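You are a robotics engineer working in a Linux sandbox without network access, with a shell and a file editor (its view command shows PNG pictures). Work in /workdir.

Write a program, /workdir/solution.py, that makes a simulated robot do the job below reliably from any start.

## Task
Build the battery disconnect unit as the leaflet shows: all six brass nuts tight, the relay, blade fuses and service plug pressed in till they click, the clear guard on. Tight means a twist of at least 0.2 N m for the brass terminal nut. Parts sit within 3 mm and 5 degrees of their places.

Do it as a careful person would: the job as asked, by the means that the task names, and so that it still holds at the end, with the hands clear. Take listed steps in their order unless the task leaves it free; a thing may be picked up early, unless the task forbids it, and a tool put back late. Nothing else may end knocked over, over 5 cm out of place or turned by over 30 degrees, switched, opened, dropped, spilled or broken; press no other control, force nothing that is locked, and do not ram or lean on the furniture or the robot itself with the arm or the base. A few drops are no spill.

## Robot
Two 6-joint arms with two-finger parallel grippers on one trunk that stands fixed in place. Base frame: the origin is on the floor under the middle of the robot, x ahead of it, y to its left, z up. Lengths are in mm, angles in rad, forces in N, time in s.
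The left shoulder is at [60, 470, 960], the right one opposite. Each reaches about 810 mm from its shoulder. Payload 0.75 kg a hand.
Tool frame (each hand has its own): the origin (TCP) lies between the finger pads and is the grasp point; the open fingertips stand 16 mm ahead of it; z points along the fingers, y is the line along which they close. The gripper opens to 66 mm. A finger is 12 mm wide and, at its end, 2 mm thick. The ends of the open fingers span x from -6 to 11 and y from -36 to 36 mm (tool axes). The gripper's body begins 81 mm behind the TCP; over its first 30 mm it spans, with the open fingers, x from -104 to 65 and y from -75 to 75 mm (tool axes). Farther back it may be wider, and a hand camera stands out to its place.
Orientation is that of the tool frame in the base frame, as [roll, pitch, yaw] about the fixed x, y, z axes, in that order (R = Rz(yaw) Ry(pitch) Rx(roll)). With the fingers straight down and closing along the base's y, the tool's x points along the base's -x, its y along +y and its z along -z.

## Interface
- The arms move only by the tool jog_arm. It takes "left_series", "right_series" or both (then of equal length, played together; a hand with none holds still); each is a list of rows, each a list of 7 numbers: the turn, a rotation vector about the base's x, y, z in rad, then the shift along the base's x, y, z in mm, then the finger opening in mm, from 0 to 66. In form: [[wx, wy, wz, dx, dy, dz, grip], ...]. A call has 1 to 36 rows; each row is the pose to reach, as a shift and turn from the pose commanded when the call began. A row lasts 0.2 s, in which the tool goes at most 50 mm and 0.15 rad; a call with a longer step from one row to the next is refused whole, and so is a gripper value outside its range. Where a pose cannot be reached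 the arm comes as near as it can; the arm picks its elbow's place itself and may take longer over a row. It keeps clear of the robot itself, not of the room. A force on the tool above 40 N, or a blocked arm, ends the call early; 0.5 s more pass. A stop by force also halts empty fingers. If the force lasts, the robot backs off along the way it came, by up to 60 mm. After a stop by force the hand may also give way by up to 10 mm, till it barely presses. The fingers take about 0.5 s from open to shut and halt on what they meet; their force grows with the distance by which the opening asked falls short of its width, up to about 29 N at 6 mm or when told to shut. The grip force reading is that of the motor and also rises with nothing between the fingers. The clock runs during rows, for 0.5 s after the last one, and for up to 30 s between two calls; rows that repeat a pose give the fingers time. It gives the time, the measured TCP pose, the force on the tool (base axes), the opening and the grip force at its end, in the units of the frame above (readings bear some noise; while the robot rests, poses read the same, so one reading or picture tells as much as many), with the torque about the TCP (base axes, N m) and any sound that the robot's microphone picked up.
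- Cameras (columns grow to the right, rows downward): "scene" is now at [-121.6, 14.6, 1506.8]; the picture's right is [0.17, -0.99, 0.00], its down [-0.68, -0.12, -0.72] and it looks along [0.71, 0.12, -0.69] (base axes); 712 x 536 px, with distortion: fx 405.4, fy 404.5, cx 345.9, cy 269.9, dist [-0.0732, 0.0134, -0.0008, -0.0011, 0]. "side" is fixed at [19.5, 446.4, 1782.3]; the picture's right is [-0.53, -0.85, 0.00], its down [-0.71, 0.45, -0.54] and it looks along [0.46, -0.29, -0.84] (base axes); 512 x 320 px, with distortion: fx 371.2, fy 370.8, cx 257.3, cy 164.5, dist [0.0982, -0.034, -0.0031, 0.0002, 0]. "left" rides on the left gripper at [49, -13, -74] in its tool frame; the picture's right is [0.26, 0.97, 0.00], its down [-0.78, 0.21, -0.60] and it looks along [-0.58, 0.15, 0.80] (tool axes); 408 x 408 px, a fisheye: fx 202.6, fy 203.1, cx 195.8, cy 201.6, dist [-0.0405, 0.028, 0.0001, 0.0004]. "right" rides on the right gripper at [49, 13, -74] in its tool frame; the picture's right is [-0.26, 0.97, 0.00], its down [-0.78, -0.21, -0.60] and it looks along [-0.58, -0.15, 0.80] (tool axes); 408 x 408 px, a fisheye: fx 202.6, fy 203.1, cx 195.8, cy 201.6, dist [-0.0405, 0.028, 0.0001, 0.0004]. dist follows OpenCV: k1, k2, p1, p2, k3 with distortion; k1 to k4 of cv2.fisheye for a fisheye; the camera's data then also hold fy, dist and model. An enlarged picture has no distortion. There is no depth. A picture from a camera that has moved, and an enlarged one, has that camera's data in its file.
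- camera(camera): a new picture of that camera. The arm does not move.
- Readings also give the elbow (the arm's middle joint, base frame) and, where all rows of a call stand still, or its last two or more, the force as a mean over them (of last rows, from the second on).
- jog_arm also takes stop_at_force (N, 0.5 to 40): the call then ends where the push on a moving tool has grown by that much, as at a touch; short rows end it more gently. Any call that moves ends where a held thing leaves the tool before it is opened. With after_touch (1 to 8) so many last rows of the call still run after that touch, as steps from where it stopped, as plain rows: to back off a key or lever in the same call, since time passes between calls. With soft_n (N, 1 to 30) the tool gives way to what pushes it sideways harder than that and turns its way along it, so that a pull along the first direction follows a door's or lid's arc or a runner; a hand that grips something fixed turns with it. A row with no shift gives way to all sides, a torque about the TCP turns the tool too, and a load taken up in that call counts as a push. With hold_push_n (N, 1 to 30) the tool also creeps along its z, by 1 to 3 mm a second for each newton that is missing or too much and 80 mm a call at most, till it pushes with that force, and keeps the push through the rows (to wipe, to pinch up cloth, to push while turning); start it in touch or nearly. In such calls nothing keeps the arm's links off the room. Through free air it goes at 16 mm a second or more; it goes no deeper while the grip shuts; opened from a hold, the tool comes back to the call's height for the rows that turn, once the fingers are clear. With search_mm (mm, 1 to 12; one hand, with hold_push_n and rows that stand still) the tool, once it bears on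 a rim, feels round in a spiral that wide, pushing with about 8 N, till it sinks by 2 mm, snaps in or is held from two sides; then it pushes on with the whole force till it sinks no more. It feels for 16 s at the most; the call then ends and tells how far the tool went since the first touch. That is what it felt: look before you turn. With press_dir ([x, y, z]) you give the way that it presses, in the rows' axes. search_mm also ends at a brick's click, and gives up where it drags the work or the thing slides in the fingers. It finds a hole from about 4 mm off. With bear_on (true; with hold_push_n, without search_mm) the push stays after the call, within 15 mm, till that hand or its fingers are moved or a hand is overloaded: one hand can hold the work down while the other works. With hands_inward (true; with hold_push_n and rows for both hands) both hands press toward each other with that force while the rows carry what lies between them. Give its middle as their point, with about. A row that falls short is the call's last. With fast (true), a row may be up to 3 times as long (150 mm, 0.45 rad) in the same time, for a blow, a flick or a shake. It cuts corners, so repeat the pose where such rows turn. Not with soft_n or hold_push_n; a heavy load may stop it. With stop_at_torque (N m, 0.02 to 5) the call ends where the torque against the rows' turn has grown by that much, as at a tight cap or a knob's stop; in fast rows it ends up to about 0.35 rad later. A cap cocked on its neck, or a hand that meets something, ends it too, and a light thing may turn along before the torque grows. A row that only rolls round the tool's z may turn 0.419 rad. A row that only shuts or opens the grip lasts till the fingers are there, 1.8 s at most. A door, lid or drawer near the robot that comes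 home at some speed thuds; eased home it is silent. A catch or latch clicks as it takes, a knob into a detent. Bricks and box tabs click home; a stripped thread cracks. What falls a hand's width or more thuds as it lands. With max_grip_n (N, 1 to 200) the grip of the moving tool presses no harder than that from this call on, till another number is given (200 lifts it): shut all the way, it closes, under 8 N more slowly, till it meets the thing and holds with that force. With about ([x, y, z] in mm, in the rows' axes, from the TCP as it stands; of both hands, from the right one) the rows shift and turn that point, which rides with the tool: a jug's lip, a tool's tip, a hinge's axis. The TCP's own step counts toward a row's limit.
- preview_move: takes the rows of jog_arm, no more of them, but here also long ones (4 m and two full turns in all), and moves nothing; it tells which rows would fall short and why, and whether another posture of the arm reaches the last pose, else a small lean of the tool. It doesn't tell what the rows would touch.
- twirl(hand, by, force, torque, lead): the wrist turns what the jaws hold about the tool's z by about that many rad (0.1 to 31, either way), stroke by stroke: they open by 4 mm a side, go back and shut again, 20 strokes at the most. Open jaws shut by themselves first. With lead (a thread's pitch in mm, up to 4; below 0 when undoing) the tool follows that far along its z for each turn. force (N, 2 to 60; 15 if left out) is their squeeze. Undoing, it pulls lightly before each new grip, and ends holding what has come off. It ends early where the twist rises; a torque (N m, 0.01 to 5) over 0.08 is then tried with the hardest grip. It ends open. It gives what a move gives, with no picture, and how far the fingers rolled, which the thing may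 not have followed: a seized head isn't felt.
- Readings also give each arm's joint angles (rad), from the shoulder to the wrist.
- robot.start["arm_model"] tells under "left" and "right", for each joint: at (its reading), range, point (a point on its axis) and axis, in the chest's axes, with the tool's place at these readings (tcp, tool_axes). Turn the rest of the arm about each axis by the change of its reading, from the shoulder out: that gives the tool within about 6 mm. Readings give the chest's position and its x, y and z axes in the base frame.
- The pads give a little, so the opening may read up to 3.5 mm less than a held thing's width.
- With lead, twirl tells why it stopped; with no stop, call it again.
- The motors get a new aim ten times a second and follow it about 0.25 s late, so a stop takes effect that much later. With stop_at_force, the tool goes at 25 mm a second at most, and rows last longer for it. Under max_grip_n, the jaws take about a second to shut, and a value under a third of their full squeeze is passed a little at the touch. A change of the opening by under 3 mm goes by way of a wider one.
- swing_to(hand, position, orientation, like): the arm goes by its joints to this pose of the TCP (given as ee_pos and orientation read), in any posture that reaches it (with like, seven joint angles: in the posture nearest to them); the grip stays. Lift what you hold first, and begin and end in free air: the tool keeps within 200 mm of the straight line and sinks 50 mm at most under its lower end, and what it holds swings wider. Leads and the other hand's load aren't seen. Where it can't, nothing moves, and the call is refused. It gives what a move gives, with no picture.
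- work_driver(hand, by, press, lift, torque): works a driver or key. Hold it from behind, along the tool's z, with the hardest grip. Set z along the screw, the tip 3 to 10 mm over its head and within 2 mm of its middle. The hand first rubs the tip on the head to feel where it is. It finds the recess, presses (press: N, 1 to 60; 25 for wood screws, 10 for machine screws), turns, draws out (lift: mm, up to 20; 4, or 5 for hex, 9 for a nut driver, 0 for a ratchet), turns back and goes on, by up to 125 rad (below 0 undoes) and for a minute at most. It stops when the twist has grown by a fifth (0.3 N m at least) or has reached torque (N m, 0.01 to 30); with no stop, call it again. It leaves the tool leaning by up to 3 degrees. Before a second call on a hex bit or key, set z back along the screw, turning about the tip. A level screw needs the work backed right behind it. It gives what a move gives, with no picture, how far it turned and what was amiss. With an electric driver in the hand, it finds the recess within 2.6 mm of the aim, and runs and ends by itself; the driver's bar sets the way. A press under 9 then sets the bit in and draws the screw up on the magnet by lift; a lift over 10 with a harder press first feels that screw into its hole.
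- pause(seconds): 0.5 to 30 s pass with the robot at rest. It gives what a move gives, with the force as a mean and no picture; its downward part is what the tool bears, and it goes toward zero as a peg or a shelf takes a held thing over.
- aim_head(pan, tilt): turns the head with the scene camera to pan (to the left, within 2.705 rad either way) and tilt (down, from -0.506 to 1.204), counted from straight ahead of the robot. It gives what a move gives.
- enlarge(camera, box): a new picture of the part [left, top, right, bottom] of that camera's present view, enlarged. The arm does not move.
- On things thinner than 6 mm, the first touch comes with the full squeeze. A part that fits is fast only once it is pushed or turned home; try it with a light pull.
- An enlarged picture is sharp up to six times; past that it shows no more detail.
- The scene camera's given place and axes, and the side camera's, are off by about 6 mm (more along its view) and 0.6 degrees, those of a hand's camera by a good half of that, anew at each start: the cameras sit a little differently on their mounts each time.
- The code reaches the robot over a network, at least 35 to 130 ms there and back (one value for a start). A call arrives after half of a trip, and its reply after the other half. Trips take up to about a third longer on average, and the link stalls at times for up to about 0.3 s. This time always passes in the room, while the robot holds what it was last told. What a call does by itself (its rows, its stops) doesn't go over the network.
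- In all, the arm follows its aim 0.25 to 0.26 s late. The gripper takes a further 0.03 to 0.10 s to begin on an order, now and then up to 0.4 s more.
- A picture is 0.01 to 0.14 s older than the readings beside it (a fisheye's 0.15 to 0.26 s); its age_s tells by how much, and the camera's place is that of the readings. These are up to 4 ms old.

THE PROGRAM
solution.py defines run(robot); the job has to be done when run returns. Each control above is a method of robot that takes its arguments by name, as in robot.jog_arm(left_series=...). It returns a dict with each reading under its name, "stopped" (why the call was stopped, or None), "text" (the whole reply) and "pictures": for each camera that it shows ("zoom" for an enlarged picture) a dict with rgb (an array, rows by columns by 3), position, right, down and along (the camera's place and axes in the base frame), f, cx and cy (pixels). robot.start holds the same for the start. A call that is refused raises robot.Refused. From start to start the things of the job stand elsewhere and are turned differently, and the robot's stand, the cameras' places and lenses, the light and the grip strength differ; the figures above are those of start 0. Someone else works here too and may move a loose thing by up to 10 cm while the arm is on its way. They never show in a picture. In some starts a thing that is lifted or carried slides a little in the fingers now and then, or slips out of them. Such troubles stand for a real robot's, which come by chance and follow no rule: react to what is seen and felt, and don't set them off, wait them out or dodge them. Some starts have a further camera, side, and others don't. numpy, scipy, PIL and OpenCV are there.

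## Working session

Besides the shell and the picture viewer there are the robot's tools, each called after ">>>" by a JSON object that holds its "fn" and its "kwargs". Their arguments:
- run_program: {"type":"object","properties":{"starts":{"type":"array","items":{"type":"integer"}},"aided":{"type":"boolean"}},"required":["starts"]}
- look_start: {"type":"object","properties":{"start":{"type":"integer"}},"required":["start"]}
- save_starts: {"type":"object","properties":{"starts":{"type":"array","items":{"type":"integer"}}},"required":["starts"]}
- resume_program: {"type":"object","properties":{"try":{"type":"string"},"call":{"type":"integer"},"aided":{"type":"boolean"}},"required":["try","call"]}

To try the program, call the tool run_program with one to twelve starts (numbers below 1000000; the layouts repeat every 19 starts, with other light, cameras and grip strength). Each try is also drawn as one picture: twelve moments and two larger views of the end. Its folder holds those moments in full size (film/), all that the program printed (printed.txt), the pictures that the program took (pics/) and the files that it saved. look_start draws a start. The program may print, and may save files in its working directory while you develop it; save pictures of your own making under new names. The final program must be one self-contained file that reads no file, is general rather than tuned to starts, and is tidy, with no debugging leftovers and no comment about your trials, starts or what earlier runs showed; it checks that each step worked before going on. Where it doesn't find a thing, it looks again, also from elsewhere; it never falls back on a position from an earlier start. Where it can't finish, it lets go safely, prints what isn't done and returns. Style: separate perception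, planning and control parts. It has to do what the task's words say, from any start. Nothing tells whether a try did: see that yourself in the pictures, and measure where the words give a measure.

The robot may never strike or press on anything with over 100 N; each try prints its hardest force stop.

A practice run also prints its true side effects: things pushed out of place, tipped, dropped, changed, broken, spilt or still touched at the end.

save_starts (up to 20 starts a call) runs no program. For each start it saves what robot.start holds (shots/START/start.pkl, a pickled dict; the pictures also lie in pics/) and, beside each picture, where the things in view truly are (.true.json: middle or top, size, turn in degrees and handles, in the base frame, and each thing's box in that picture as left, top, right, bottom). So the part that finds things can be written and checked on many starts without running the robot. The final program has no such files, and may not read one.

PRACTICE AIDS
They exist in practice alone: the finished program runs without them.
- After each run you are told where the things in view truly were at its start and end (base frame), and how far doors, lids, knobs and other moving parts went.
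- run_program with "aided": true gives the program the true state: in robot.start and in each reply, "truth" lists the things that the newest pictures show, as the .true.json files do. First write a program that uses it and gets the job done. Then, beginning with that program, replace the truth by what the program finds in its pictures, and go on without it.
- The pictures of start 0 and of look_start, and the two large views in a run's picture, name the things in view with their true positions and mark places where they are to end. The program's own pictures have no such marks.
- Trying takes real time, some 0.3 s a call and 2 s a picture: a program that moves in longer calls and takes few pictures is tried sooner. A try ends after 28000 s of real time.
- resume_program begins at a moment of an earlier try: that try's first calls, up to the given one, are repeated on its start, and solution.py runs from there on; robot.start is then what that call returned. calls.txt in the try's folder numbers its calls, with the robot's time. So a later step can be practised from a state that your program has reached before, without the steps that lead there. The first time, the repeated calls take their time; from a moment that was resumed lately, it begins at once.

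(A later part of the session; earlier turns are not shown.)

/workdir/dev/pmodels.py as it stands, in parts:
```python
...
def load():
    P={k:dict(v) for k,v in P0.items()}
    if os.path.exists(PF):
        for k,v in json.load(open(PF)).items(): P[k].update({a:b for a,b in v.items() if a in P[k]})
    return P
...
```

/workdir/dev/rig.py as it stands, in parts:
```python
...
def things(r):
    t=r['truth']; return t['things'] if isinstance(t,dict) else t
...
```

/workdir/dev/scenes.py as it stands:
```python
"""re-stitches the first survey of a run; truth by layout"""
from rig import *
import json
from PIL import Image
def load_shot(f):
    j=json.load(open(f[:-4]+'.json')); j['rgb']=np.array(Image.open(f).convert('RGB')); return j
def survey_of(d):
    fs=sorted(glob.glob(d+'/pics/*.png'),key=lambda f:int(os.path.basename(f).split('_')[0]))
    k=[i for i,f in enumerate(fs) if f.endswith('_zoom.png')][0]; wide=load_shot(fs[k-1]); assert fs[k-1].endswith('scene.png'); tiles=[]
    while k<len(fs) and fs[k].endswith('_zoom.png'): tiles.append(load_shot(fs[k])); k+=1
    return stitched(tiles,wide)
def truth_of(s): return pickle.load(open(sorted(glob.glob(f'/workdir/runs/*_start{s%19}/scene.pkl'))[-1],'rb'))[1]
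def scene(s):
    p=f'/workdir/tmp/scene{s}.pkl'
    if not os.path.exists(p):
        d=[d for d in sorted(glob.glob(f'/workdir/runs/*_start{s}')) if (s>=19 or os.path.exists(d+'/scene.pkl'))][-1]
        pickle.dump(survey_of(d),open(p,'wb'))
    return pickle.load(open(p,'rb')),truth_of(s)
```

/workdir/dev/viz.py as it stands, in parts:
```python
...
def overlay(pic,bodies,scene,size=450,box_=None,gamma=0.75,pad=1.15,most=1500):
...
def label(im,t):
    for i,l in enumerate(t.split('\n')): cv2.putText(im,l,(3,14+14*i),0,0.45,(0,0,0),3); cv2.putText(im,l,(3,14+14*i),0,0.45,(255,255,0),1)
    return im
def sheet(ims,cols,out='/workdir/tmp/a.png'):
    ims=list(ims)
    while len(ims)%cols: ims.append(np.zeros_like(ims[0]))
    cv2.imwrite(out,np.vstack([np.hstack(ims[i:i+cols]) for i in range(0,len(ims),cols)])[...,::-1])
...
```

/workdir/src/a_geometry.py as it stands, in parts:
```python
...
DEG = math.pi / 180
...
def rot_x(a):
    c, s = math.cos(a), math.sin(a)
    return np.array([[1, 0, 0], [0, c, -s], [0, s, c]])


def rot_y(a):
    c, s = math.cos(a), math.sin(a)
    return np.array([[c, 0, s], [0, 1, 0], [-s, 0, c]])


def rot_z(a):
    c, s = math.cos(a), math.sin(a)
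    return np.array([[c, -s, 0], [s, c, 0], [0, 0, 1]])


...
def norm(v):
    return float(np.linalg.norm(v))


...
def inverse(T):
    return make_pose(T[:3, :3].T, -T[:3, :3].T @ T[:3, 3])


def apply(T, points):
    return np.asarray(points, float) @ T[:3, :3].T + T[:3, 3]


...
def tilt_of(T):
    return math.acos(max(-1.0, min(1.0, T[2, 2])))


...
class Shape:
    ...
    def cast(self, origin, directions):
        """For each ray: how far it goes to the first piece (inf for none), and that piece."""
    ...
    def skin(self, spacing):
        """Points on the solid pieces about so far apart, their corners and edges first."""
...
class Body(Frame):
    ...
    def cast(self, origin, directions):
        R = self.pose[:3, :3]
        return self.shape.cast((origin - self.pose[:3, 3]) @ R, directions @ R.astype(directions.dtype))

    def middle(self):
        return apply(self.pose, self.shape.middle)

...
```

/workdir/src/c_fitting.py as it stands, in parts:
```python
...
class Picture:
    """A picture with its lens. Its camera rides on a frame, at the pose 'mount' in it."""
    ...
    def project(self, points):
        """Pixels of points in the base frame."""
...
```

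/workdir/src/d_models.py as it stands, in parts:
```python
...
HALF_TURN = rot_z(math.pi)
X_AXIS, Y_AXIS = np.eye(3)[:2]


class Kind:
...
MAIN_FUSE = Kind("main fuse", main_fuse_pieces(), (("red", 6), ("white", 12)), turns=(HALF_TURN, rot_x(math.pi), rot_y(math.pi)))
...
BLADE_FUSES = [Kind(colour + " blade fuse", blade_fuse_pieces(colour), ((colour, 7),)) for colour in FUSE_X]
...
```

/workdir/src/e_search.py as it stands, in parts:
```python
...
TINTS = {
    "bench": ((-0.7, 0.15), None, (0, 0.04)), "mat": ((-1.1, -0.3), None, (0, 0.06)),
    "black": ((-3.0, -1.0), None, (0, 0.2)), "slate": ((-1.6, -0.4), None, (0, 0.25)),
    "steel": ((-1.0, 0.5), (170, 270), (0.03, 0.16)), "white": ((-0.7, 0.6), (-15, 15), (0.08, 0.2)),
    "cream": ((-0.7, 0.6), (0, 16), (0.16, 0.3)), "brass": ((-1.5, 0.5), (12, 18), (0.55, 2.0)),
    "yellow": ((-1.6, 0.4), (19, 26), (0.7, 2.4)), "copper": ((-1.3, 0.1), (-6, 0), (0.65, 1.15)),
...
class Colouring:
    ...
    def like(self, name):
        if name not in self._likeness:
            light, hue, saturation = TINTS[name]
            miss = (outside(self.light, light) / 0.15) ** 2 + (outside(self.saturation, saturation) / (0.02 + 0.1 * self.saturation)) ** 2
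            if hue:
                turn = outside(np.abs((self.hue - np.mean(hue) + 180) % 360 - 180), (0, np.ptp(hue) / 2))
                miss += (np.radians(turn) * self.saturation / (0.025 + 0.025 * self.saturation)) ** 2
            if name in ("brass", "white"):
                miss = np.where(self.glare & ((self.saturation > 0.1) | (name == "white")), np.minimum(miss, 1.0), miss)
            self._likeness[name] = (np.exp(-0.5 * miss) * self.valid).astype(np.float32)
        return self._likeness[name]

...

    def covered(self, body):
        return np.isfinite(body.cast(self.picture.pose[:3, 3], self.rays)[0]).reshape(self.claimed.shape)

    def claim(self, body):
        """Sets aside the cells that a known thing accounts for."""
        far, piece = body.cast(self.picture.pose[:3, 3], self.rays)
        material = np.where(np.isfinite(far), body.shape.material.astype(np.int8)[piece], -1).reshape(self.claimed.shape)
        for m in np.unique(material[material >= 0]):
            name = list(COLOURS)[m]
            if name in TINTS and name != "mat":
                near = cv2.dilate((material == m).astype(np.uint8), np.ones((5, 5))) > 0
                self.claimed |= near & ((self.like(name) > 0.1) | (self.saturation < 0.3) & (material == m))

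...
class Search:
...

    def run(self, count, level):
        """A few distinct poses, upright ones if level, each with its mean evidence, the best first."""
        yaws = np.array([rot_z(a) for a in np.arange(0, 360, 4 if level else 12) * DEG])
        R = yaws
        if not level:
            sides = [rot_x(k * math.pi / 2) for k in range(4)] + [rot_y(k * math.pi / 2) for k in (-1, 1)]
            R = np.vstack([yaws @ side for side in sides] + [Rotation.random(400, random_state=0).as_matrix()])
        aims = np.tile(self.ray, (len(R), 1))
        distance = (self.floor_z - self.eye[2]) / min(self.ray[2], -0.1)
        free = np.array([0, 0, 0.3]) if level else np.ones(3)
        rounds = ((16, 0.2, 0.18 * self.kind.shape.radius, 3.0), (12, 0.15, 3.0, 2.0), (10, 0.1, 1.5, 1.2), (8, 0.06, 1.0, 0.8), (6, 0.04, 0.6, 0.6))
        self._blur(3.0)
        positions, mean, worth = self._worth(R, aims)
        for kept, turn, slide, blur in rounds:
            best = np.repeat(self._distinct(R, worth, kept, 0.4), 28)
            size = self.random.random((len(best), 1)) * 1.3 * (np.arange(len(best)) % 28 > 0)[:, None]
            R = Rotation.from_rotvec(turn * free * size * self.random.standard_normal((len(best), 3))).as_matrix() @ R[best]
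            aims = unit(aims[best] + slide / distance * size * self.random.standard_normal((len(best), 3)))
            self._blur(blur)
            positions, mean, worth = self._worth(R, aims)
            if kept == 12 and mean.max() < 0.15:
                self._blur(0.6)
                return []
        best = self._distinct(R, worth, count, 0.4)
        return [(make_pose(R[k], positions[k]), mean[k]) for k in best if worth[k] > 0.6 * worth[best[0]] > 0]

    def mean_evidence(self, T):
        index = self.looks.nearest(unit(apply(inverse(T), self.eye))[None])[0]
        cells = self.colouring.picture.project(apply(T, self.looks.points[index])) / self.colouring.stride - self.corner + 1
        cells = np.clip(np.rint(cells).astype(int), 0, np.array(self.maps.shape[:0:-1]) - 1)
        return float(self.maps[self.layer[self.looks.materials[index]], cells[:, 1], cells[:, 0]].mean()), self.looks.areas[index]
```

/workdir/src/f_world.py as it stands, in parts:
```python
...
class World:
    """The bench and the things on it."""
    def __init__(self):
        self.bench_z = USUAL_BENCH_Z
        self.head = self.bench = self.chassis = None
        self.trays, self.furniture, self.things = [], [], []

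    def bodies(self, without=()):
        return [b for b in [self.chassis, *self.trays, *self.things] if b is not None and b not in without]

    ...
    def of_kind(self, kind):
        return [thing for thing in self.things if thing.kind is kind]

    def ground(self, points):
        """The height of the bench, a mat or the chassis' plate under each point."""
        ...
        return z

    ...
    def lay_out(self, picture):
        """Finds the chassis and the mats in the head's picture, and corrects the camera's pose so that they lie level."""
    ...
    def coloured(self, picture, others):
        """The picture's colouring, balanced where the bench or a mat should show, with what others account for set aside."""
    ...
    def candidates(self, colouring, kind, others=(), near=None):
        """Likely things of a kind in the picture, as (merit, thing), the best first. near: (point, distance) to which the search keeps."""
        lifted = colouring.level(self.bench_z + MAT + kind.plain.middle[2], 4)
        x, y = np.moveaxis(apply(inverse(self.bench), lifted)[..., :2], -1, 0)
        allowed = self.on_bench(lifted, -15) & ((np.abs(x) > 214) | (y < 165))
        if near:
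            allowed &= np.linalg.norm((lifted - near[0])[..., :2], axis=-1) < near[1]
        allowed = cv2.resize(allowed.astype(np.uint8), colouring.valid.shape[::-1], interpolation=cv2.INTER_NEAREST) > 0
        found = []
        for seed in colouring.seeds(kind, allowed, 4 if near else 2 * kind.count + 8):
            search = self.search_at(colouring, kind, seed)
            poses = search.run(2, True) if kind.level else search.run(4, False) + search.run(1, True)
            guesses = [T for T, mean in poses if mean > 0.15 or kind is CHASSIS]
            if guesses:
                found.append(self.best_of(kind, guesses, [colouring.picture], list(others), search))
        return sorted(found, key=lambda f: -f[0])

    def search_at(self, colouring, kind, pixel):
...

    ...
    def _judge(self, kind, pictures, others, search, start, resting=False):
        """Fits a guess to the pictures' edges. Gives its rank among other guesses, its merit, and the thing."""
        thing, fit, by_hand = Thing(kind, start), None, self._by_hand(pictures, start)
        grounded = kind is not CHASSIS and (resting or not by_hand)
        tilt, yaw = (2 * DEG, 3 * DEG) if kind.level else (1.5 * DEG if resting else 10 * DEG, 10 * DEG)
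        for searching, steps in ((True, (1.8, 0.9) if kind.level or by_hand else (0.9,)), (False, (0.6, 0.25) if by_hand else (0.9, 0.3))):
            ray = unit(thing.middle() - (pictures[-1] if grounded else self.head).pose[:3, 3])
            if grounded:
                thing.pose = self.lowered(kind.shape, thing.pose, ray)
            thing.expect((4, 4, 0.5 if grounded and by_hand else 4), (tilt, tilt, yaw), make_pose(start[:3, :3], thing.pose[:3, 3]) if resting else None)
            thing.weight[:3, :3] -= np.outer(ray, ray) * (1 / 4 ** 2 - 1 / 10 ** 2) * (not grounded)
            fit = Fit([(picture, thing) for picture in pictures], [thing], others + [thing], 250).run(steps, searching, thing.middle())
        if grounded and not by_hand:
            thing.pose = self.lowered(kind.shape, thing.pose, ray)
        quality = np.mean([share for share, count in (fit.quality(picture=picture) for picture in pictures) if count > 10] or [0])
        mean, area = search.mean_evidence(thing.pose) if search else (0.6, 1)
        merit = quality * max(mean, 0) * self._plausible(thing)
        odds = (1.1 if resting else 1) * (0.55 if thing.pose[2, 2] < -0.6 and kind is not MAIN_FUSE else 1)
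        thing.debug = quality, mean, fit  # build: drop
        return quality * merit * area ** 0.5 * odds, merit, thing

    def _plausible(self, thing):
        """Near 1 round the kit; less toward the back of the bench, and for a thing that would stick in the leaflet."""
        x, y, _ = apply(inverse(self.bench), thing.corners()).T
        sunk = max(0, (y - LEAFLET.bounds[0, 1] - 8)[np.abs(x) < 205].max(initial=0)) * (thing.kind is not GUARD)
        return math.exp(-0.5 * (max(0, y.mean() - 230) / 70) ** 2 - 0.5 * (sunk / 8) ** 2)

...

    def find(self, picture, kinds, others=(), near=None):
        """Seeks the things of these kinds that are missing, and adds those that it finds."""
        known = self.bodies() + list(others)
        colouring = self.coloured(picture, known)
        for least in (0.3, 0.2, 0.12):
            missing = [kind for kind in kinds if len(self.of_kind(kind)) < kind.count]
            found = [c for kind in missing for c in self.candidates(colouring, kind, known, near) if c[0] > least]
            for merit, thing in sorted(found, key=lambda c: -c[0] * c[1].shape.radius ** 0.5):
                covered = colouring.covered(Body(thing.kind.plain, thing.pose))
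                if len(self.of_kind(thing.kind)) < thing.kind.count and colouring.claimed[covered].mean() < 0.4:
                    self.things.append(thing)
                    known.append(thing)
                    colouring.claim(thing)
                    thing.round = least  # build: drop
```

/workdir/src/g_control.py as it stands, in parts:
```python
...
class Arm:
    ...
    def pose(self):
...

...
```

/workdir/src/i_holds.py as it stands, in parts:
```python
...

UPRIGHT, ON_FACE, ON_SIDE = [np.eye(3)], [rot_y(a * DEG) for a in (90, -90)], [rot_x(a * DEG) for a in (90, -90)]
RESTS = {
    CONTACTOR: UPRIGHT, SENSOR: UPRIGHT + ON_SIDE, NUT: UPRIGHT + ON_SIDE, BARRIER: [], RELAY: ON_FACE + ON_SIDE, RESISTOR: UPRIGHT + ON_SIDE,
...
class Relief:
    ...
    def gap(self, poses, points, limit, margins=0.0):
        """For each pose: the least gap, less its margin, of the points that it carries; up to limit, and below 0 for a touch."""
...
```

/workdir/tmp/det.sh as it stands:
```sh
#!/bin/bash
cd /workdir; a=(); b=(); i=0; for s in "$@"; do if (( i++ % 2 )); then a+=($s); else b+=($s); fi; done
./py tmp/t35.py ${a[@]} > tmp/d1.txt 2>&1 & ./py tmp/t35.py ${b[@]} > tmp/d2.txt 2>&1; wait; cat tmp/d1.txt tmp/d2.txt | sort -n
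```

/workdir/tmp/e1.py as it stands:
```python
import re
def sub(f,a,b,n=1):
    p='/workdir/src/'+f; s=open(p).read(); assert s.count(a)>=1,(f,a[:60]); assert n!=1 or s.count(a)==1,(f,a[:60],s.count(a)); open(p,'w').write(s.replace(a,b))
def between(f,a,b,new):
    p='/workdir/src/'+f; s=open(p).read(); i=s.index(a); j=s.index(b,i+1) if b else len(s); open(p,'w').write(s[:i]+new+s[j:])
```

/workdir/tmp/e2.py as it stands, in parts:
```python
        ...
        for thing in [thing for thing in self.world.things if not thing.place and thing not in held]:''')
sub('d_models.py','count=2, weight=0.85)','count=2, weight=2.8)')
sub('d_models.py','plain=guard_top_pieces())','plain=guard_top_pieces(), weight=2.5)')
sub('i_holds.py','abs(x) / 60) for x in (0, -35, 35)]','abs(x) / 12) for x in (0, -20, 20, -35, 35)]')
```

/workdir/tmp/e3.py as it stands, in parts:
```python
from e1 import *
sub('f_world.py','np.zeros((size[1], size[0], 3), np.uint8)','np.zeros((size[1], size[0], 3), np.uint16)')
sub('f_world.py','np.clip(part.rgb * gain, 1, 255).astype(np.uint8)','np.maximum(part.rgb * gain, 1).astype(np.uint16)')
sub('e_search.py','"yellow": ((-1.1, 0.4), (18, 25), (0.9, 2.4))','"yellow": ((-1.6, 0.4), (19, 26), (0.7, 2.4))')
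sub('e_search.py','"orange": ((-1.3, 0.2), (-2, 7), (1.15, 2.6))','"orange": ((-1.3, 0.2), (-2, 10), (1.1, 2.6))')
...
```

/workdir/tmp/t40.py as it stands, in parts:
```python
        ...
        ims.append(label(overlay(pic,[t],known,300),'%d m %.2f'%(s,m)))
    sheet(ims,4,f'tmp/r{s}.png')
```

```bash
cd /workdir && cat src/c_fitting.py
```

```text
from a_geometry import *  # build: drop

# ----------------------------------------------------------------------------
# Perception: fitting shapes to the edges in pictures
# ----------------------------------------------------------------------------

LOG_COLOURS = np.log(np.array(list(COLOURS.values()), float) + 12)
PROFILE = 12    # an edge is sought this many steps to either side
PEAKS = 4       # candidates kept for each edge point


class Picture:
    """A picture with its lens. Its camera rides on a frame, at the pose 'mount' in it."""

    def __init__(self, shot, frame=None, mount=None):
        self.rgb = np.asarray(shot["rgb"])
        self.size = np.array(self.rgb.shape[1::-1])
        self.focal = np.array([shot["f"], shot.get("fy", shot["f"])], float)
        self.centre = np.array([shot["cx"], shot["cy"]], float) - 0.5
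        self.model = shot.get("model")
        self.dist = np.asarray(shot.get("dist", np.zeros(5)), float)
        self.frame = frame or Frame(self.stated_pose(shot))
        self.mount = np.eye(4) if mount is None else mount
        self._blurred = {}

    @staticmethod
    def stated_pose(shot):
        u, _, v = np.linalg.svd(np.array([shot["right"], shot["down"], shot["along"]], float).T)
        return make_pose(u @ v, shot["position"])

    @property
    def pose(self):
        return self.frame.pose @ self.mount

    def project(self, points):
        """Pixels of points in the base frame."""
        p = apply(inverse(self.pose), points)
        if self.model == "fisheye":
            r = np.maximum(np.hypot(p[..., 0], p[..., 1]), 1e-9)
            a = np.arctan2(r, p[..., 2])
            xy = p[..., :2] * (a * np.polyval(np.r_[self.dist[::-1], 1], a * a) / r)[..., None]
        else:
            xy = p[..., :2] / np.maximum(p[..., 2:], 1.0)
            if self.model:
                k1, k2, p1, p2, k3 = self.dist
                x, y = xy[..., 0], xy[..., 1]
                r2 = np.minimum(x * x + y * y, 2.0)
                k = 1 + r2 * (k1 + r2 * (k2 + r2 * k3))
                xy = np.stack([x * k + 2 * p1 * x * y + p2 * (r2 + 2 * x * x), y * k + p1 * (r2 + 2 * y * y) + 2 * p2 * x * y], -1)
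        return xy * self.focal + self.centre

    def rays(self, pixels):
        """Directions, in the base frame, of the rays through pixels."""
        xy = (np.asarray(pixels, float).reshape(-1, 2) - self.centre) / self.focal
        if self.model == "fisheye":
            r = np.maximum(np.linalg.norm(xy, axis=1), 1e-9)
            a = r
            for _ in range(6):
                a = r / np.polyval(np.r_[self.dist[::-1], 1], a * a)
            d = np.c_[xy * (np.sin(a) / r)[:, None], np.cos(a)]
        else:
            if self.model:
                xy = cv2.undistortPoints(xy[:, None], np.eye(3), self.dist)[:, 0]
            d = unit(np.c_[xy, np.ones(len(xy))])
        return d @ self.pose[:3, :3].T

    def on_level(self, pixels, z):
        """Where the rays through pixels meet the height z."""
        d, origin = self.rays(pixels), self.pose[:3, 3]
        return origin + d * ((z - origin[2]) / np.minimum(d[:, 2], -1e-3))[:, None]

    def contains(self, pixels, margin=0.0):
        inside = ((pixels > margin) & (pixels < self.size - 1 - margin)).all(-1)
        if self.model == "fisheye":
            inside &= np.linalg.norm((pixels - self.centre) / self.focal, axis=-1) < 0.95
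        return inside

    def sample(self, pixels, step=1):
        """Colours at pixels (rows x columns x 2), smoothed to suit samples that lie step apart."""
        if step not in self._blurred:
            self._blurred[step] = cv2.GaussianBlur(self.rgb, (0, 0), 0.5 * step) if step > 1 else self.rgb
        return cv2.remap(self._blurred[step], pixels.astype(np.float32), None, cv2.INTER_LINEAR,
                         borderMode=cv2.BORDER_REPLICATE).astype(np.float32)


class Edges:
    """Points on the visible edges of one body in one picture, and the picture's edges near each."""

    def __init__(self, picture, body, scene, step, most=400):
        self.picture, self.body, self.step = picture, body, step
        self._choose(scene, most)
        self.count = len(self.local)
        if self.count:
            self._search()

    def _choose(self, scene, most):
        picture, shape, T = self.picture, self.body.shape, self.body.pose
        eye = picture.pose[:3, 3]
        ends = shape.points[shape.edge_ends]
        sight = unit(apply(inverse(T), eye) - ends.mean(1))
        facing = np.einsum("ekj,ej->ek", shape.edge_normals, sight)
        edge = np.flatnonzero(((facing[:, 0] > 0) != (facing[:, 1] > 0)) | (shape.edge_sharp & (facing.max(1) > 0.05)))
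        # Long edges are cut up, so that only what lies in the picture uses up samples.
        cuts = np.ceil(np.linalg.norm(ends[edge, 1] - ends[edge, 0], axis=1) / 12).astype(int)
        start = (np.arange(cuts.sum()) - np.repeat(np.cumsum(cuts) - cuts, cuts)) / np.repeat(cuts, cuts)
        edge, width = np.repeat(edge, cuts), 1 / np.repeat(cuts, cuts)
        way = ends[edge, 1] - ends[edge, 0]
        a = picture.project(apply(T, ends[edge, 0] + way * start[:, None]))
        b = picture.project(apply(T, ends[edge, 0] + way * (start + width)[:, None]))
        length = np.linalg.norm(b - a, axis=1) * picture.contains((a + b) / 2)
        length *= np.where(width < 0.2, 0.5, 1.0)
        total = np.cumsum(length)
        count = int(min(1.5 * most, total[-1] / (2.5 * self.step))) if len(total) else 0
        self.local = np.zeros((0, 3))
        if count < 1:
            return
        at = (np.arange(count) + 0.5) * total[-1] / count
        k = np.searchsorted(total, at)
        share = start[k] + width[k] * (1 - (total[k] - at) / length[k])
        edge, tangent = edge[k], unit(b[k] - a[k])
        local = ends[edge, 0] + way[k] * share[:, None]
        pixels = picture.project(apply(T, local))
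        normal = np.c_[-tangent[:, 1], tangent[:, 0]]
        lifted = apply(T, local + 0.15 * unit(shape.edge_normals[edge].sum(1))) - eye
        beside = np.vstack([pixels - 1.5 * self.step * normal, pixels + 1.5 * self.step * normal])
        far, material, _ = cast_rays(scene, eye, np.vstack([unit(lifted), picture.rays(beside)]))
        distance = np.linalg.norm(lifted, axis=1)
        sides = material[count:].reshape(2, count)
        keep = (far[:count] > distance - 0.3) & picture.contains(pixels, 4 * self.step)
        keep &= (sides != MATERIAL["black"]).any(0)
        keep &= ~((sides == MATERIAL["finger"]) & (far[count:].reshape(2, count) < distance)).any(0)
        self.edge, self.share, self.local = edge[keep], share[keep], local[keep]
        self.pixels, self.normal, self.sides = pixels[keep], normal[keep], sides[:, keep]
        self.noise = np.hypot(0.35 * self.step, 0.12 * picture.focal[0] / distance[keep])

    def _search(self):
        reach = PROFILE + 3
        line = self.pixels[:, None] + np.arange(-reach, reach + 1)[None, :, None] * self.step * self.normal[:, None]
        along = (self.normal[:, ::-1] * (1, -1) * self.step)[:, None]
        colour = sum(self.picture.sample(line + k * along, self.step) for k in (-1, 0, 1)) / 3
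        slope = np.linalg.norm(colour[:, 2:] - colour[:, :-2], axis=2)
        before, here, after = slope[:, 1:-3], slope[:, 2:-2], slope[:, 3:-1]
        logs = np.log(colour + 12)
        change = (logs[:, 4:-2] + logs[:, 5:-1] - logs[:, 2:-4] - logs[:, 1:-5]) / 2
        seen_light = change.mean(2)
        seen_hue = change - seen_light[..., None]
        wanted = LOG_COLOURS[self.sides[1]] - LOG_COLOURS[self.sides[0]]
        light = wanted.mean(1)
        hue = wanted - light[:, None]
        light = np.sign(light) * np.clip(np.abs(light) - 0.45, 0, 0.6)
        size = np.hypot(light, np.linalg.norm(hue, axis=1))
        known = (size > 0.2) & (self.sides != MATERIAL["hole"]).all(0)
        signed = (seen_light * light[:, None] + np.einsum("npk,nk->np", seen_hue, hue)) / np.maximum(size, 1e-6)[:, None]
        strength = np.maximum(np.where(known[:, None], signed, np.linalg.norm(change, axis=2) * 0.6) - 0.03, 0)
        self.worth = np.where(known, 1.0, 0.5)
        score = strength / (strength + 0.15) * here / (here + 6) * ((here > before) & (here >= after))
        score *= self.picture.contains(line[:, 3:-3], 2)
        best = np.argsort(-score, axis=1)[:, :PEAKS]
        fine = 0.5 * (after - before) / np.maximum(2 * here - before - after, 1e-6)
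        self.offsets = (best - PROFILE + np.clip(np.take_along_axis(fine, best, 1), -0.5, 0.5)) * self.step
        self.scores = np.take_along_axis(score, best, 1)

    def moved(self):
        """How far each point has gone along its normal since it was chosen, in pixels."""
        return ((self.picture.project(apply(self.body.pose, self.local)) - self.pixels) * self.normal).sum(1)

    def gradients(self):
        """The points in the base frame, and the pixels that each goes along its normal for each mm."""
        points = apply(self.body.pose, self.local)
        pixels = self.picture.project(points[None] + 0.1 * np.vstack([np.zeros(3), np.eye(3)])[:, None])
        return points, (((pixels[1:] - pixels[0]) * self.normal).sum(2) / 0.1).T

    def match(self, moved, width):
        """For each point, the miss to its likeliest candidate, and how well that one fits (0 to 1)."""
        miss = self.offsets - moved[:, None]
        fit = self.scores * np.exp(-0.5 * (miss / (width * self.noise[:, None])) ** 2)
        best = fit.argmax(1)[:, None]
        return np.take_along_axis(miss, best, 1)[:, 0], np.take_along_axis(fit, best, 1)[:, 0]

    def support(self):
        """The worth of the points that lie on an edge of the picture, and the worth of all of them."""
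        if not self.count:
            return 0.0, 0.0
        return float(self.match(self.moved(), 2.0)[1] @ self.worth), float(self.worth.sum())


class Fit:
    """Moves the free frames (bodies, cameras) till the bodies' edges lie on those of the pictures."""

    SHARE = 0.25    # neighbouring edge points err alike, so each counts as a part of a measurement

    def __init__(self, pairs, free, scene, most=400):
        """pairs: (picture, body); scene: the bodies that may hide edges, or a function that gives them for a picture."""
        self.pairs, self.free, self.most = pairs, free, most
        self.scene = scene if callable(scene) else lambda picture: scene
        self.edges = []
        self.prior = np.zeros((6 * len(free),) * 2)
        for k, frame in enumerate(free):
            self.prior[6 * k:6 * k + 6, 6 * k:6 * k + 6] = frame.weight

    def run(self, steps=(2, 1), search=False, at=None):
        """steps: how coarsely each round looks, in pixels, or in mm at the point 'at'."""
        for k, step in enumerate(steps):
            pixels = {p: step if at is None else max(1, round(step * p.focal[0] / norm(at - p.pose[:3, 3]))) for p, _ in self.pairs}
            self.edges = [e for e in (Edges(p, b, self.scene(p), pixels[p], self.most) for p, b in self.pairs) if e.count]
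            if not self.edges:
                break
            searched = search and k == 0
            if searched:
                self._search()
            self._descend((5, 3, 2) if searched else (12, 8, 5, 3, 2) if k == 0 else (6, 4, 2.5, 2))
        return self

    def quality(self, body=None, picture=None):
        """The share of edge points that were found, and how many there are."""
        chosen = [e.support() for e in self.edges if body in (None, e.body) and picture in (None, e.picture)]
        found, total = np.sum(chosen, 0) if chosen else (0, 0)
        return found / max(total, 1e-6), total

    def _jacobian(self, edges):
        points, g = edges.gradients()
        J = np.zeros((edges.count, len(self.prior)))
        for k, frame in enumerate(self.free):
            sign = (frame is edges.body) - (frame is edges.picture.frame)
            if sign:
                J[:, 6 * k:6 * k + 6] = sign * np.c_[g, np.cross(points - frame.pose[:3, 3], g)]
        return J

    def _strain(self):
        return np.concatenate([difference(f.belief, f.pose) for f in self.free])

    def _move(self, step):
        for k, frame in enumerate(self.free):
            frame.pose = nudge(frame.pose, step[6 * k:6 * k + 6])

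    def _search(self, tries=500):
        """Draws poses from the belief, and narrows down on those under which most edges are found."""
        random = np.random.default_rng(0)
        J = np.vstack([self._jacobian(e) / e.step for e in self.edges])
        offsets = np.vstack([e.offsets / e.step for e in self.edges])
        scores = np.vstack([e.scores * e.worth[:, None] for e in self.edges])
        some = np.linspace(0, len(J) - 1, min(len(J), 250)).astype(int)
        J, offsets, scores = J[some], offsets[some], scores[some]
        grid = np.arange(-2 * PROFILE - 4, 2 * PROFILE + 5) / 2
        root = np.linalg.cholesky(np.linalg.inv(self.prior))
        strain, parents = self._strain(), np.zeros((1, len(root)))
        for spread, width in ((1.0, 2.0), (0.5, 1.5), (0.25, 1.0), (0.12, 0.8)):
            table = (scores[:, None] * np.exp(-0.5 * ((offsets[:, None] - grid[None, :, None]) / width) ** 2)).max(2)
            steps = parents[random.integers(len(parents), size=tries)] + spread * random.standard_normal((tries, len(root))) @ root.T
            steps = np.vstack([parents, steps])
            cell = np.clip(np.rint(2 * (steps @ J.T - grid[0])).astype(int), 0, len(grid) - 1)
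            merit = table[np.arange(len(J)), cell].mean(1) - 0.003 * (((steps - strain) @ self.prior) * (steps - strain)).sum(1)
            parents = steps[np.argsort(-merit)[:12]]
        self._move(parents[0])

    def _descend(self, widths):
        jacobians = [self._jacobian(e) for e in self.edges]
        moved = [e.moved() for e in self.edges]
        strain, step = self._strain(), np.zeros(len(self.prior))
        for width in np.repeat(widths, 2):
            H, b = self.prior.copy(), self.prior @ (strain - step)
            for edges, J, start in zip(self.edges, jacobians, moved):
                miss, fit = edges.match(start + J @ step, width)
                w = self.SHARE * edges.worth * fit / (edges.noise * max(1, width / 3)) ** 2
                H += (J * w[:, None]).T @ J
                b += J.T @ (w * miss)
            step += np.linalg.solve(H, b)
        self._move(step)
        covariance = np.linalg.inv(H)
        for k, frame in enumerate(self.free):
            frame.covariance = covariance[6 * k:6 * k + 6, 6 * k:6 * k + 6]
```

View /workdir/tmp/a.png

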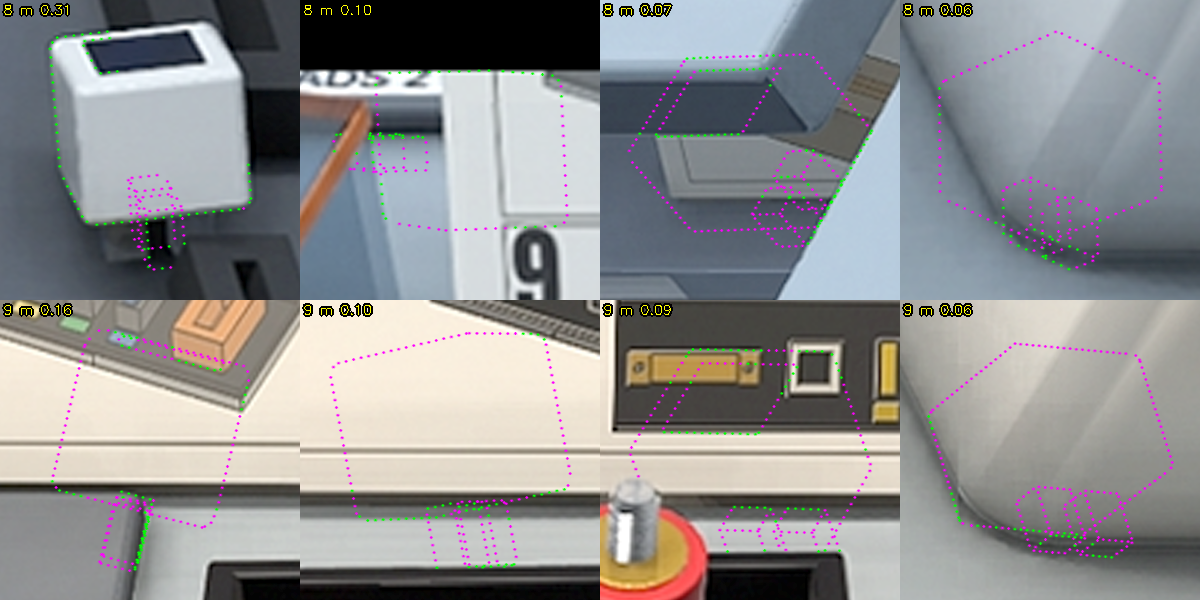

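```bash
cd /workdir/tmp && cat > e40.py <<'E'
from e1 import *
sub('e_search.py','''    def covered(self, body):
        return np.isfinite(body.cast(self.picture.pose[:3, 3], self.rays)[0]).reshape(self.claimed.shape)

''','')
sub('e_search.py','''                self.claimed |= near & ((self.like(name) > 0.1) | (self.saturation < 0.3) & (material == m))''',
'''                dull = (self.saturation < 0.3) & (self.light < TINTS[name][0][1] + 0.5)
                self.claimed |= near & ((self.like(name) > 0.1) | dull & (material == m))''')
between('f_world.py','    def find(self, picture',None,'''    def evidence(self, colouring, thing):
        pixel = colouring.picture.project(apply(thing.pose, thing.kind.plain.middle))
        return self.search_at(colouring, thing.kind, pixel).mean_evidence(thing.pose)[0]

    def forget(self, thing):
        """Drops a thing that is not where it was believed to be. Its like at that spot is trusted less from now on."""
        self.things.remove(thing)
        self.ghosts.append(thing)

    def find(self, picture, kinds, others=(), near=None):
        """Seeks the things of these kinds that are missing, and adds those that it finds."""
        known = self.bodies() + list(others)
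        colouring, found = self.coloured(picture, known), []
        for least in (0.3, 0.2, 0.12):
            for kind in (kind for kind in kinds if len(self.of_kind(kind)) < kind.count):
                for merit, thing in self.candidates(colouring, kind, known, near):
                    merit *= 0.7 ** sum(ghost.kind is kind and norm(ghost.middle() - thing.middle()) < 10 for ghost in self.ghosts)
                    found += [(merit, max(0.1, self.evidence(colouring, thing)), thing)] if merit > 0.12 else []
            for merit, evidence, thing in sorted(found, key=lambda c: -c[0] * c[2].shape.radius ** 0.5):
                if len(self.of_kind(thing.kind)) < thing.kind.count and merit * self.evidence(colouring, thing) / evidence > least:
                    self.things.append(thing)
                    known.append(thing)
                    colouring.claim(thing)
                    thing.round = least  # build: drop
''')
sub('f_world.py','self.trays, self.furniture, self.things = [], [], []','self.trays, self.furniture, self.things, self.ghosts = [], [], [], []')
sub('f_world.py','merit = quality * max(mean, 0) * self._plausible(thing)','merit = quality * min(1, quality / 0.35) ** 2 * max(mean, 0) * self._plausible(thing)')
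E
python3 e40.py; cd ..; time tmp/det.sh $(seq 0 18)
```

```text
0 17 missing [] []
1 14 missing [] []
2 13 missing [] []
3 14 missing [] []
4 12 missing [] []
5 12 missing [] []
6 10 missing [] []
7 12 missing [] []
8 12 missing [] []
9 14 missing [] []
10 12 missing [] []
11 15 missing [] ['green blade fuse@[ 673. -226.] t88 d9 t88', 'blue blade fuse@[342.  43.] t103 d12 t88']
12 13 missing [] []
13 13 missing [] ['blue blade fuse@[ 305. -200.] t120 d18 t21']
14 10 missing [] []
15 13 missing [] ['service plug@[ 531. -143.] t54 d5 t0']
16 11 missing [] ['green blade fuse@[ 687. -153.] t86 d28 t12']
17 13 missing [] []
18 13 missing [] []
real	2m8.560s
user	4m6.509s
sys	0m2.360s
```

```bash
cd /workdir && cat > tmp/t41.py <<'E'
from rig import *
ims=[]
for s,names in ((11,('green','blue b')),(13,('blue b',)),(15,('service',)),(16,('green',)),(9,('relay',))):
    d=pickle.load(open(f'tmp/det{s}.pkl','rb'))
    ims+=[cv2.resize(im,None,fx=1.5,fy=1.5) for im,(k,_) in zip(d['ims'],d['things']) if k.startswith(names)]
sheet(ims,3,'tmp/a.png')
E
./py tmp/t41.py
```

```text
(no output)
```

View /workdir/tmp/a.png

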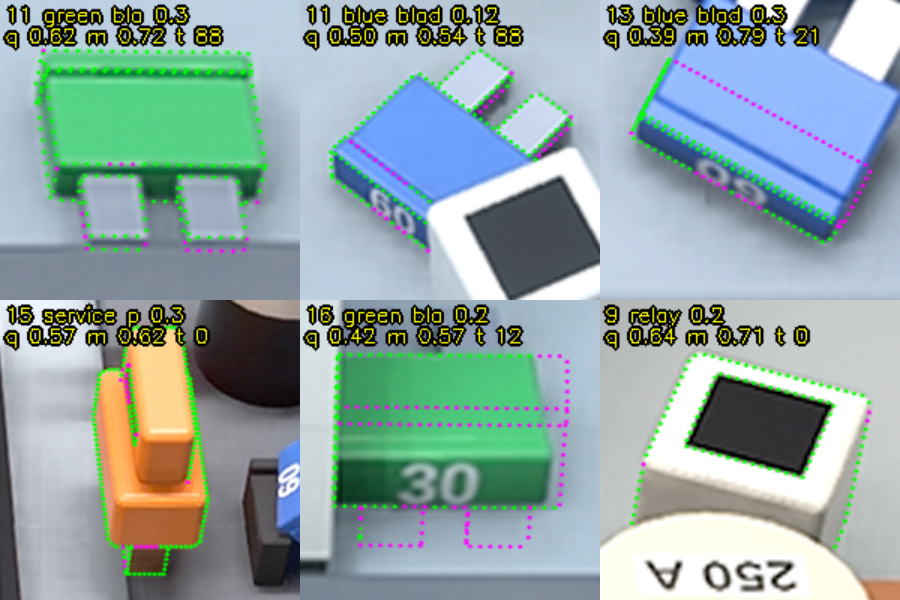

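```bash
cd /workdir && cat > tmp/t42.py <<'E'
from scenes import *
s=int(sys.argv[1]); kind=BLADE_FUSES[int(sys.argv[2])]
z,th=scene(s); pic=Picture(z); w=World(); w.lay_out(pic)
w.find(pic,[k for k in PARTS if k is not kind])
known=w.bodies(); col=w.coloured(pic,known); ims=[]
j=w._judge
def spy(*a,**k):
    r=j(*a,**k); t=r[2]
    if r[1]>0.03: ims.append(label(overlay(pic,[t],known,240),'r %.1f m %.2f q %.2f\ne %.2f t %.0f'%(r[0],r[1],*t.debug[:2],tilt_of(t.pose)/DEG)))
    return r
w._judge=spy
w.candidates(col,kind,known)
sheet(ims[:10],5,f'tmp/r{s}.png')
E
(./py tmp/t42.py 13 2 & ./py tmp/t42.py 16 1; wait); ./py -c "
import cv2,numpy as np
a=[cv2.imread(f'tmp/r{s}.png') for s in (13,16)]
w=max(x.shape[1] for x in a)
cv2.imwrite('tmp/a.png',np.vstack([np.pad(x,((0,0),(0,w-x.shape[1]),(0,0))) for x in a]))"
```

```text
(no output)
```

View /workdir/tmp/a.png

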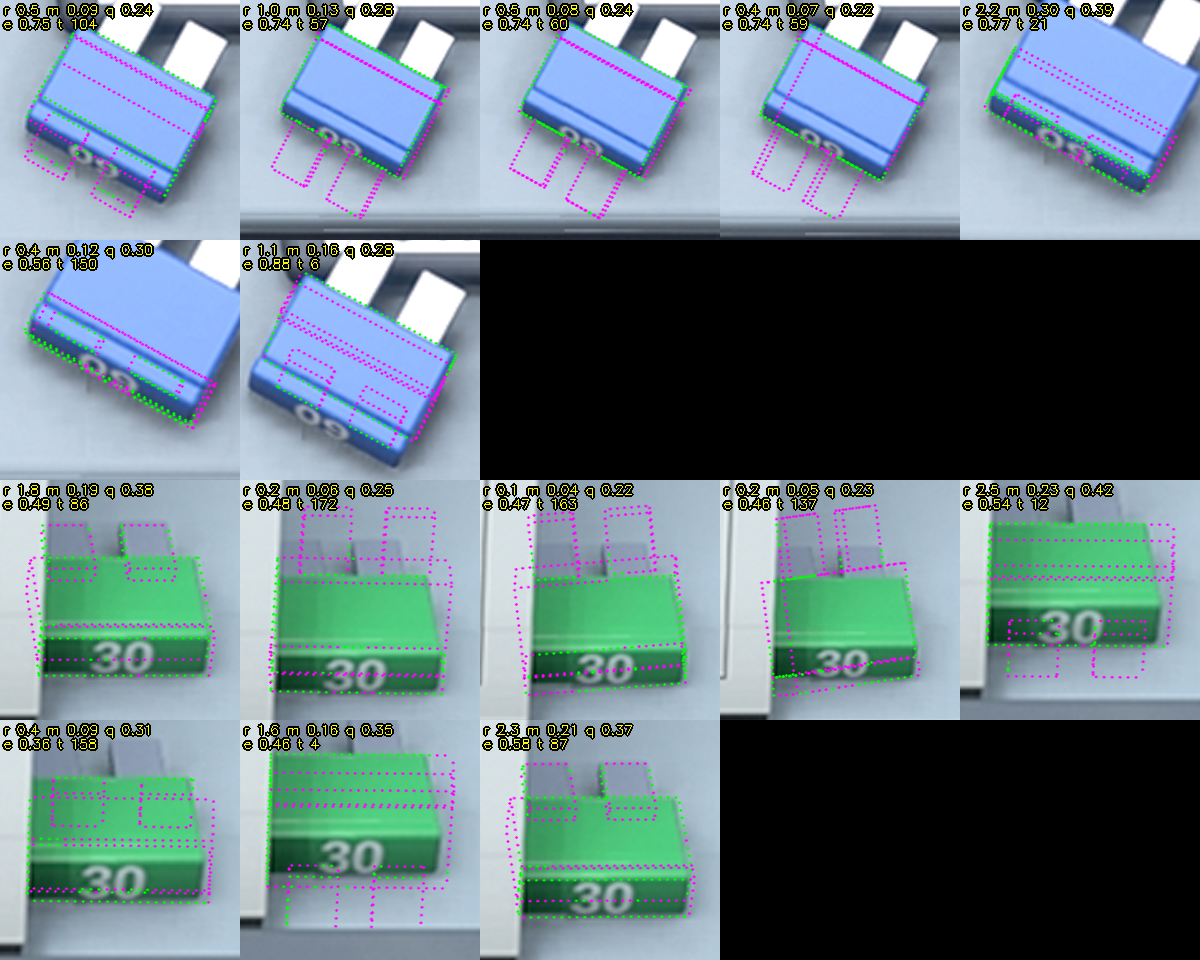

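```bash
cd /workdir && grep -n "^def \|^class \|    def \|^[A-Z_]* = " src/a_geometry.py | cut -c1-170; sed -n '/    def gap/,/^class /p' src/a_geometry.py | head -60
```

```text
14:DEG = math.pi / 180
15:UP = np.array([0.0, 0.0, 1.0])
18:def rot_x(a):
23:def rot_y(a):
28:def rot_z(a):
33:def rot_exp(w):
37:def rot_log(R):
41:def norm(v):
45:def unit(v):
50:def wrap(a):
54:def make_pose(R=None, p=None):
63:def shift(x=0.0, y=0.0, z=0.0):
67:def inverse(T):
71:def apply(T, points):
75:def nudge(T, step):
80:def difference(T, S):
85:def blend(S, T, share):
89:def turned_about(T, R, point):
93:def rotation_between(a, b):
100:def levelled(R):
106:def yaw_of(T):
110:def tilt_of(T):
118:COLOURS = {
124:MATERIAL = {name: i for i, name in enumerate(COLOURS)}
125:MOST_PLANES = 28
128:class Piece:
131:    def __init__(self, points, material, face=None, edges=True):
137:    def moved(self, R=np.eye(3), p=(0, 0, 0)):
142:    def hull(self):
158:    def _planes(hull):
164:def box(x, y, z, material, radius=0.0, edges=True):
175:def span(middle, size):
179:def ring(x, y, z, diameter, sides):
185:def drum(x, y, z, diameter, material, top_diameter=None, sides=24):
190:def disc(x, y, z, diameter, material, facing=1):
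194:def patch(x, y, z, material, facing=1):
198:class Shape:
201:    def __init__(self, pieces):
232:    def cast(self, origin, directions):
244:    def _hits(self, origin, d):
262:    def skin(self, spacing):
273:    def gap(self, points, limit):
286:class Frame:
289:    def __init__(self, pose):
293:    def expect(self, shift_mm, turn_rad, pose=None, axes=np.eye(3)):
300:class Body(Frame):
303:    def __init__(self, shape, pose):
307:    def cast(self, origin, directions):
311:    def middle(self):
314:    def corners(self):
318:def cast_rays(bodies, origin, directions):
    def gap(self, points, limit):
        """How far each point lies outside the solid pieces (below 0 inside), up to limit."""
        result = np.full(len(points), float(limit))
        near = np.flatnonzero(((points > self.bounds[0] - limit) & (points < self.bounds[1] + limit)).all(1))
        if len(near):
            p, pieces = points[near], np.flatnonzero(self.solid)
            inside = ((p[:, None] > self.low[pieces] - limit) & (p[:, None] < self.high[pieces] + limit)).all(2)
            point, piece = np.nonzero(inside)
            planes = self.planes[pieces[piece]]
            np.minimum.at(result, near[point], (np.einsum("npk,nk->np", planes[..., :3], p[point]) + planes[..., 3]).max(1))
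        return result


class Frame:
```

```bash
cd /workdir/tmp && cat > e41.py <<'E'
from e1 import *
sub('e_search.py','''            if name in ("brass", "white"):
                miss = np.where(self.glare & ((self.saturation > 0.1) | (name == "white")), np.minimum(miss, 1.0), miss)''',
'''            if name in ("brass", "white", "steel"):
                miss = np.where(self.glare & ((self.saturation > 0.1) | (name != "brass")), np.minimum(miss, 1.0), miss)''')
between('e_search.py','    def run(self, count, level):','        aims = np.tile','''    def run(self, count, sides, tumbled=False):
        """A few distinct poses, each with its mean evidence, the best first: level ones, on one of these sides, or any if tumbled."""
        yaws = np.array([rot_z(a) for a in np.arange(0, 360, 4 if len(sides) == 1 else 12) * DEG])
        R = np.vstack([yaws @ side for side in sides] + [Rotation.random(400, random_state=0).as_matrix()] * tumbled)
''')
sub('e_search.py','free = np.array([0, 0, 0.3]) if level else np.ones(3)','free = np.ones(3) if tumbled else np.array([0, 0, 0.3 if len(sides) == 1 else 0.6])')
sub('f_world.py','poses = search.run(2, True) if kind.level else search.run(4, False) + search.run(1, True)',
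'''poses = search.run(1 + kind.level, UPRIGHT)
            poses += [] if kind.level else search.run(2, ON_FACE + ON_SIDE) + search.run(3, UPRIGHT + ON_FACE + ON_SIDE + [rot_x(math.pi)], True)''')
sub('i_holds.py','UPRIGHT, ON_FACE, ON_SIDE = [np.eye(3)], [rot_y(a * DEG) for a in (90, -90)], [rot_x(a * DEG) for a in (90, -90)]\n','')
sub('d_models.py','X_AXIS, Y_AXIS = np.eye(3)[:2]\n','X_AXIS, Y_AXIS = np.eye(3)[:2]\nUPRIGHT, ON_FACE, ON_SIDE = [np.eye(3)], [rot_y(a * DEG) for a in (90, -90)], [rot_x(a * DEG) for a in (90, -90)]\n')
sub('f_world.py','''        odds = (1.1 if resting else 1) * (0.55 if thing.pose[2, 2] < -0.6 and kind is not MAIN_FUSE else 1)
''','''        odds = (1.1 if resting else 1) * (0.55 if thing.pose[2, 2] < -0.6 and kind is not MAIN_FUSE else 1) * (1 if self._stays(thing, others) else 0.6)
''')
sub('f_world.py','''    def _plausible(self, thing):''','''    def _stays(self, thing, others):
        """Whether a thing would stay as it lies: on a broad side, or against something."""
        up = np.abs(thing.pose[2, :3])
        if up[0] < 0.2 if thing.kind is MAIN_FUSE else (up[0] if thing.kind in BLADE_FUSES else up.max()) > 0.975:
            return True
        points = apply(thing.pose, thing.shape.skin(4.0))
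        points = points[points[:, 2] > self.ground(points) + 4]
        return any(body.shape.gap(apply(inverse(body.pose), points), 3).min(initial=3) < 2.5 for body in others)

    def _plausible(self, thing):''')
E
python3 e41.py; cd ..; time tmp/det.sh $(seq 0 18)
```

```text
0 20 missing [] ['nut@[466. 530.] t9 d11 t9']
1 16 missing [] []
2 14 missing [] []
3 17 missing [] ['green blade fuse@[ 316. -230.] t56 d4 t69']
4 15 missing [] []
5 13 missing [] []
6 14 missing [] []
7 15 missing [] ['green blade fuse@[ 347. -306.] t88 d1 t77']
8 14 missing [] []
9 15 missing [] []
10 14 missing [] []
11 15 missing [] ['blue blade fuse@[342.  43.] t103 d11 t86']
12 14 missing [] []
13 15 missing [] ['blue blade fuse@[ 305. -200.] t120 d6 t94']
14 12 missing [] []
15 16 missing [] ['service plug@[ 531. -143.] t54 d5 t0']
16 14 missing [] []
17 16 missing [] []
18 16 missing [] []
real	2m32.019s
user	4m50.561s
sys	0m2.050s
```

```bash
cd /workdir && cat > tmp/t41.py <<'E'
from rig import *
ims=[]
for s,names in ((0,('nut',)),(3,('green',)),(7,('green',)),(13,('blue b',)),(16,('green',))):
    d=pickle.load(open(f'tmp/det{s}.pkl','rb'))
    ims+=[cv2.resize(im,None,fx=1.2,fy=1.2) for im,(k,_) in zip(d['ims'],d['things']) if k.startswith(names)]
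sheet(ims,5,'tmp/a.png')
E
./py tmp/t41.py
```

```text
(no output)
```

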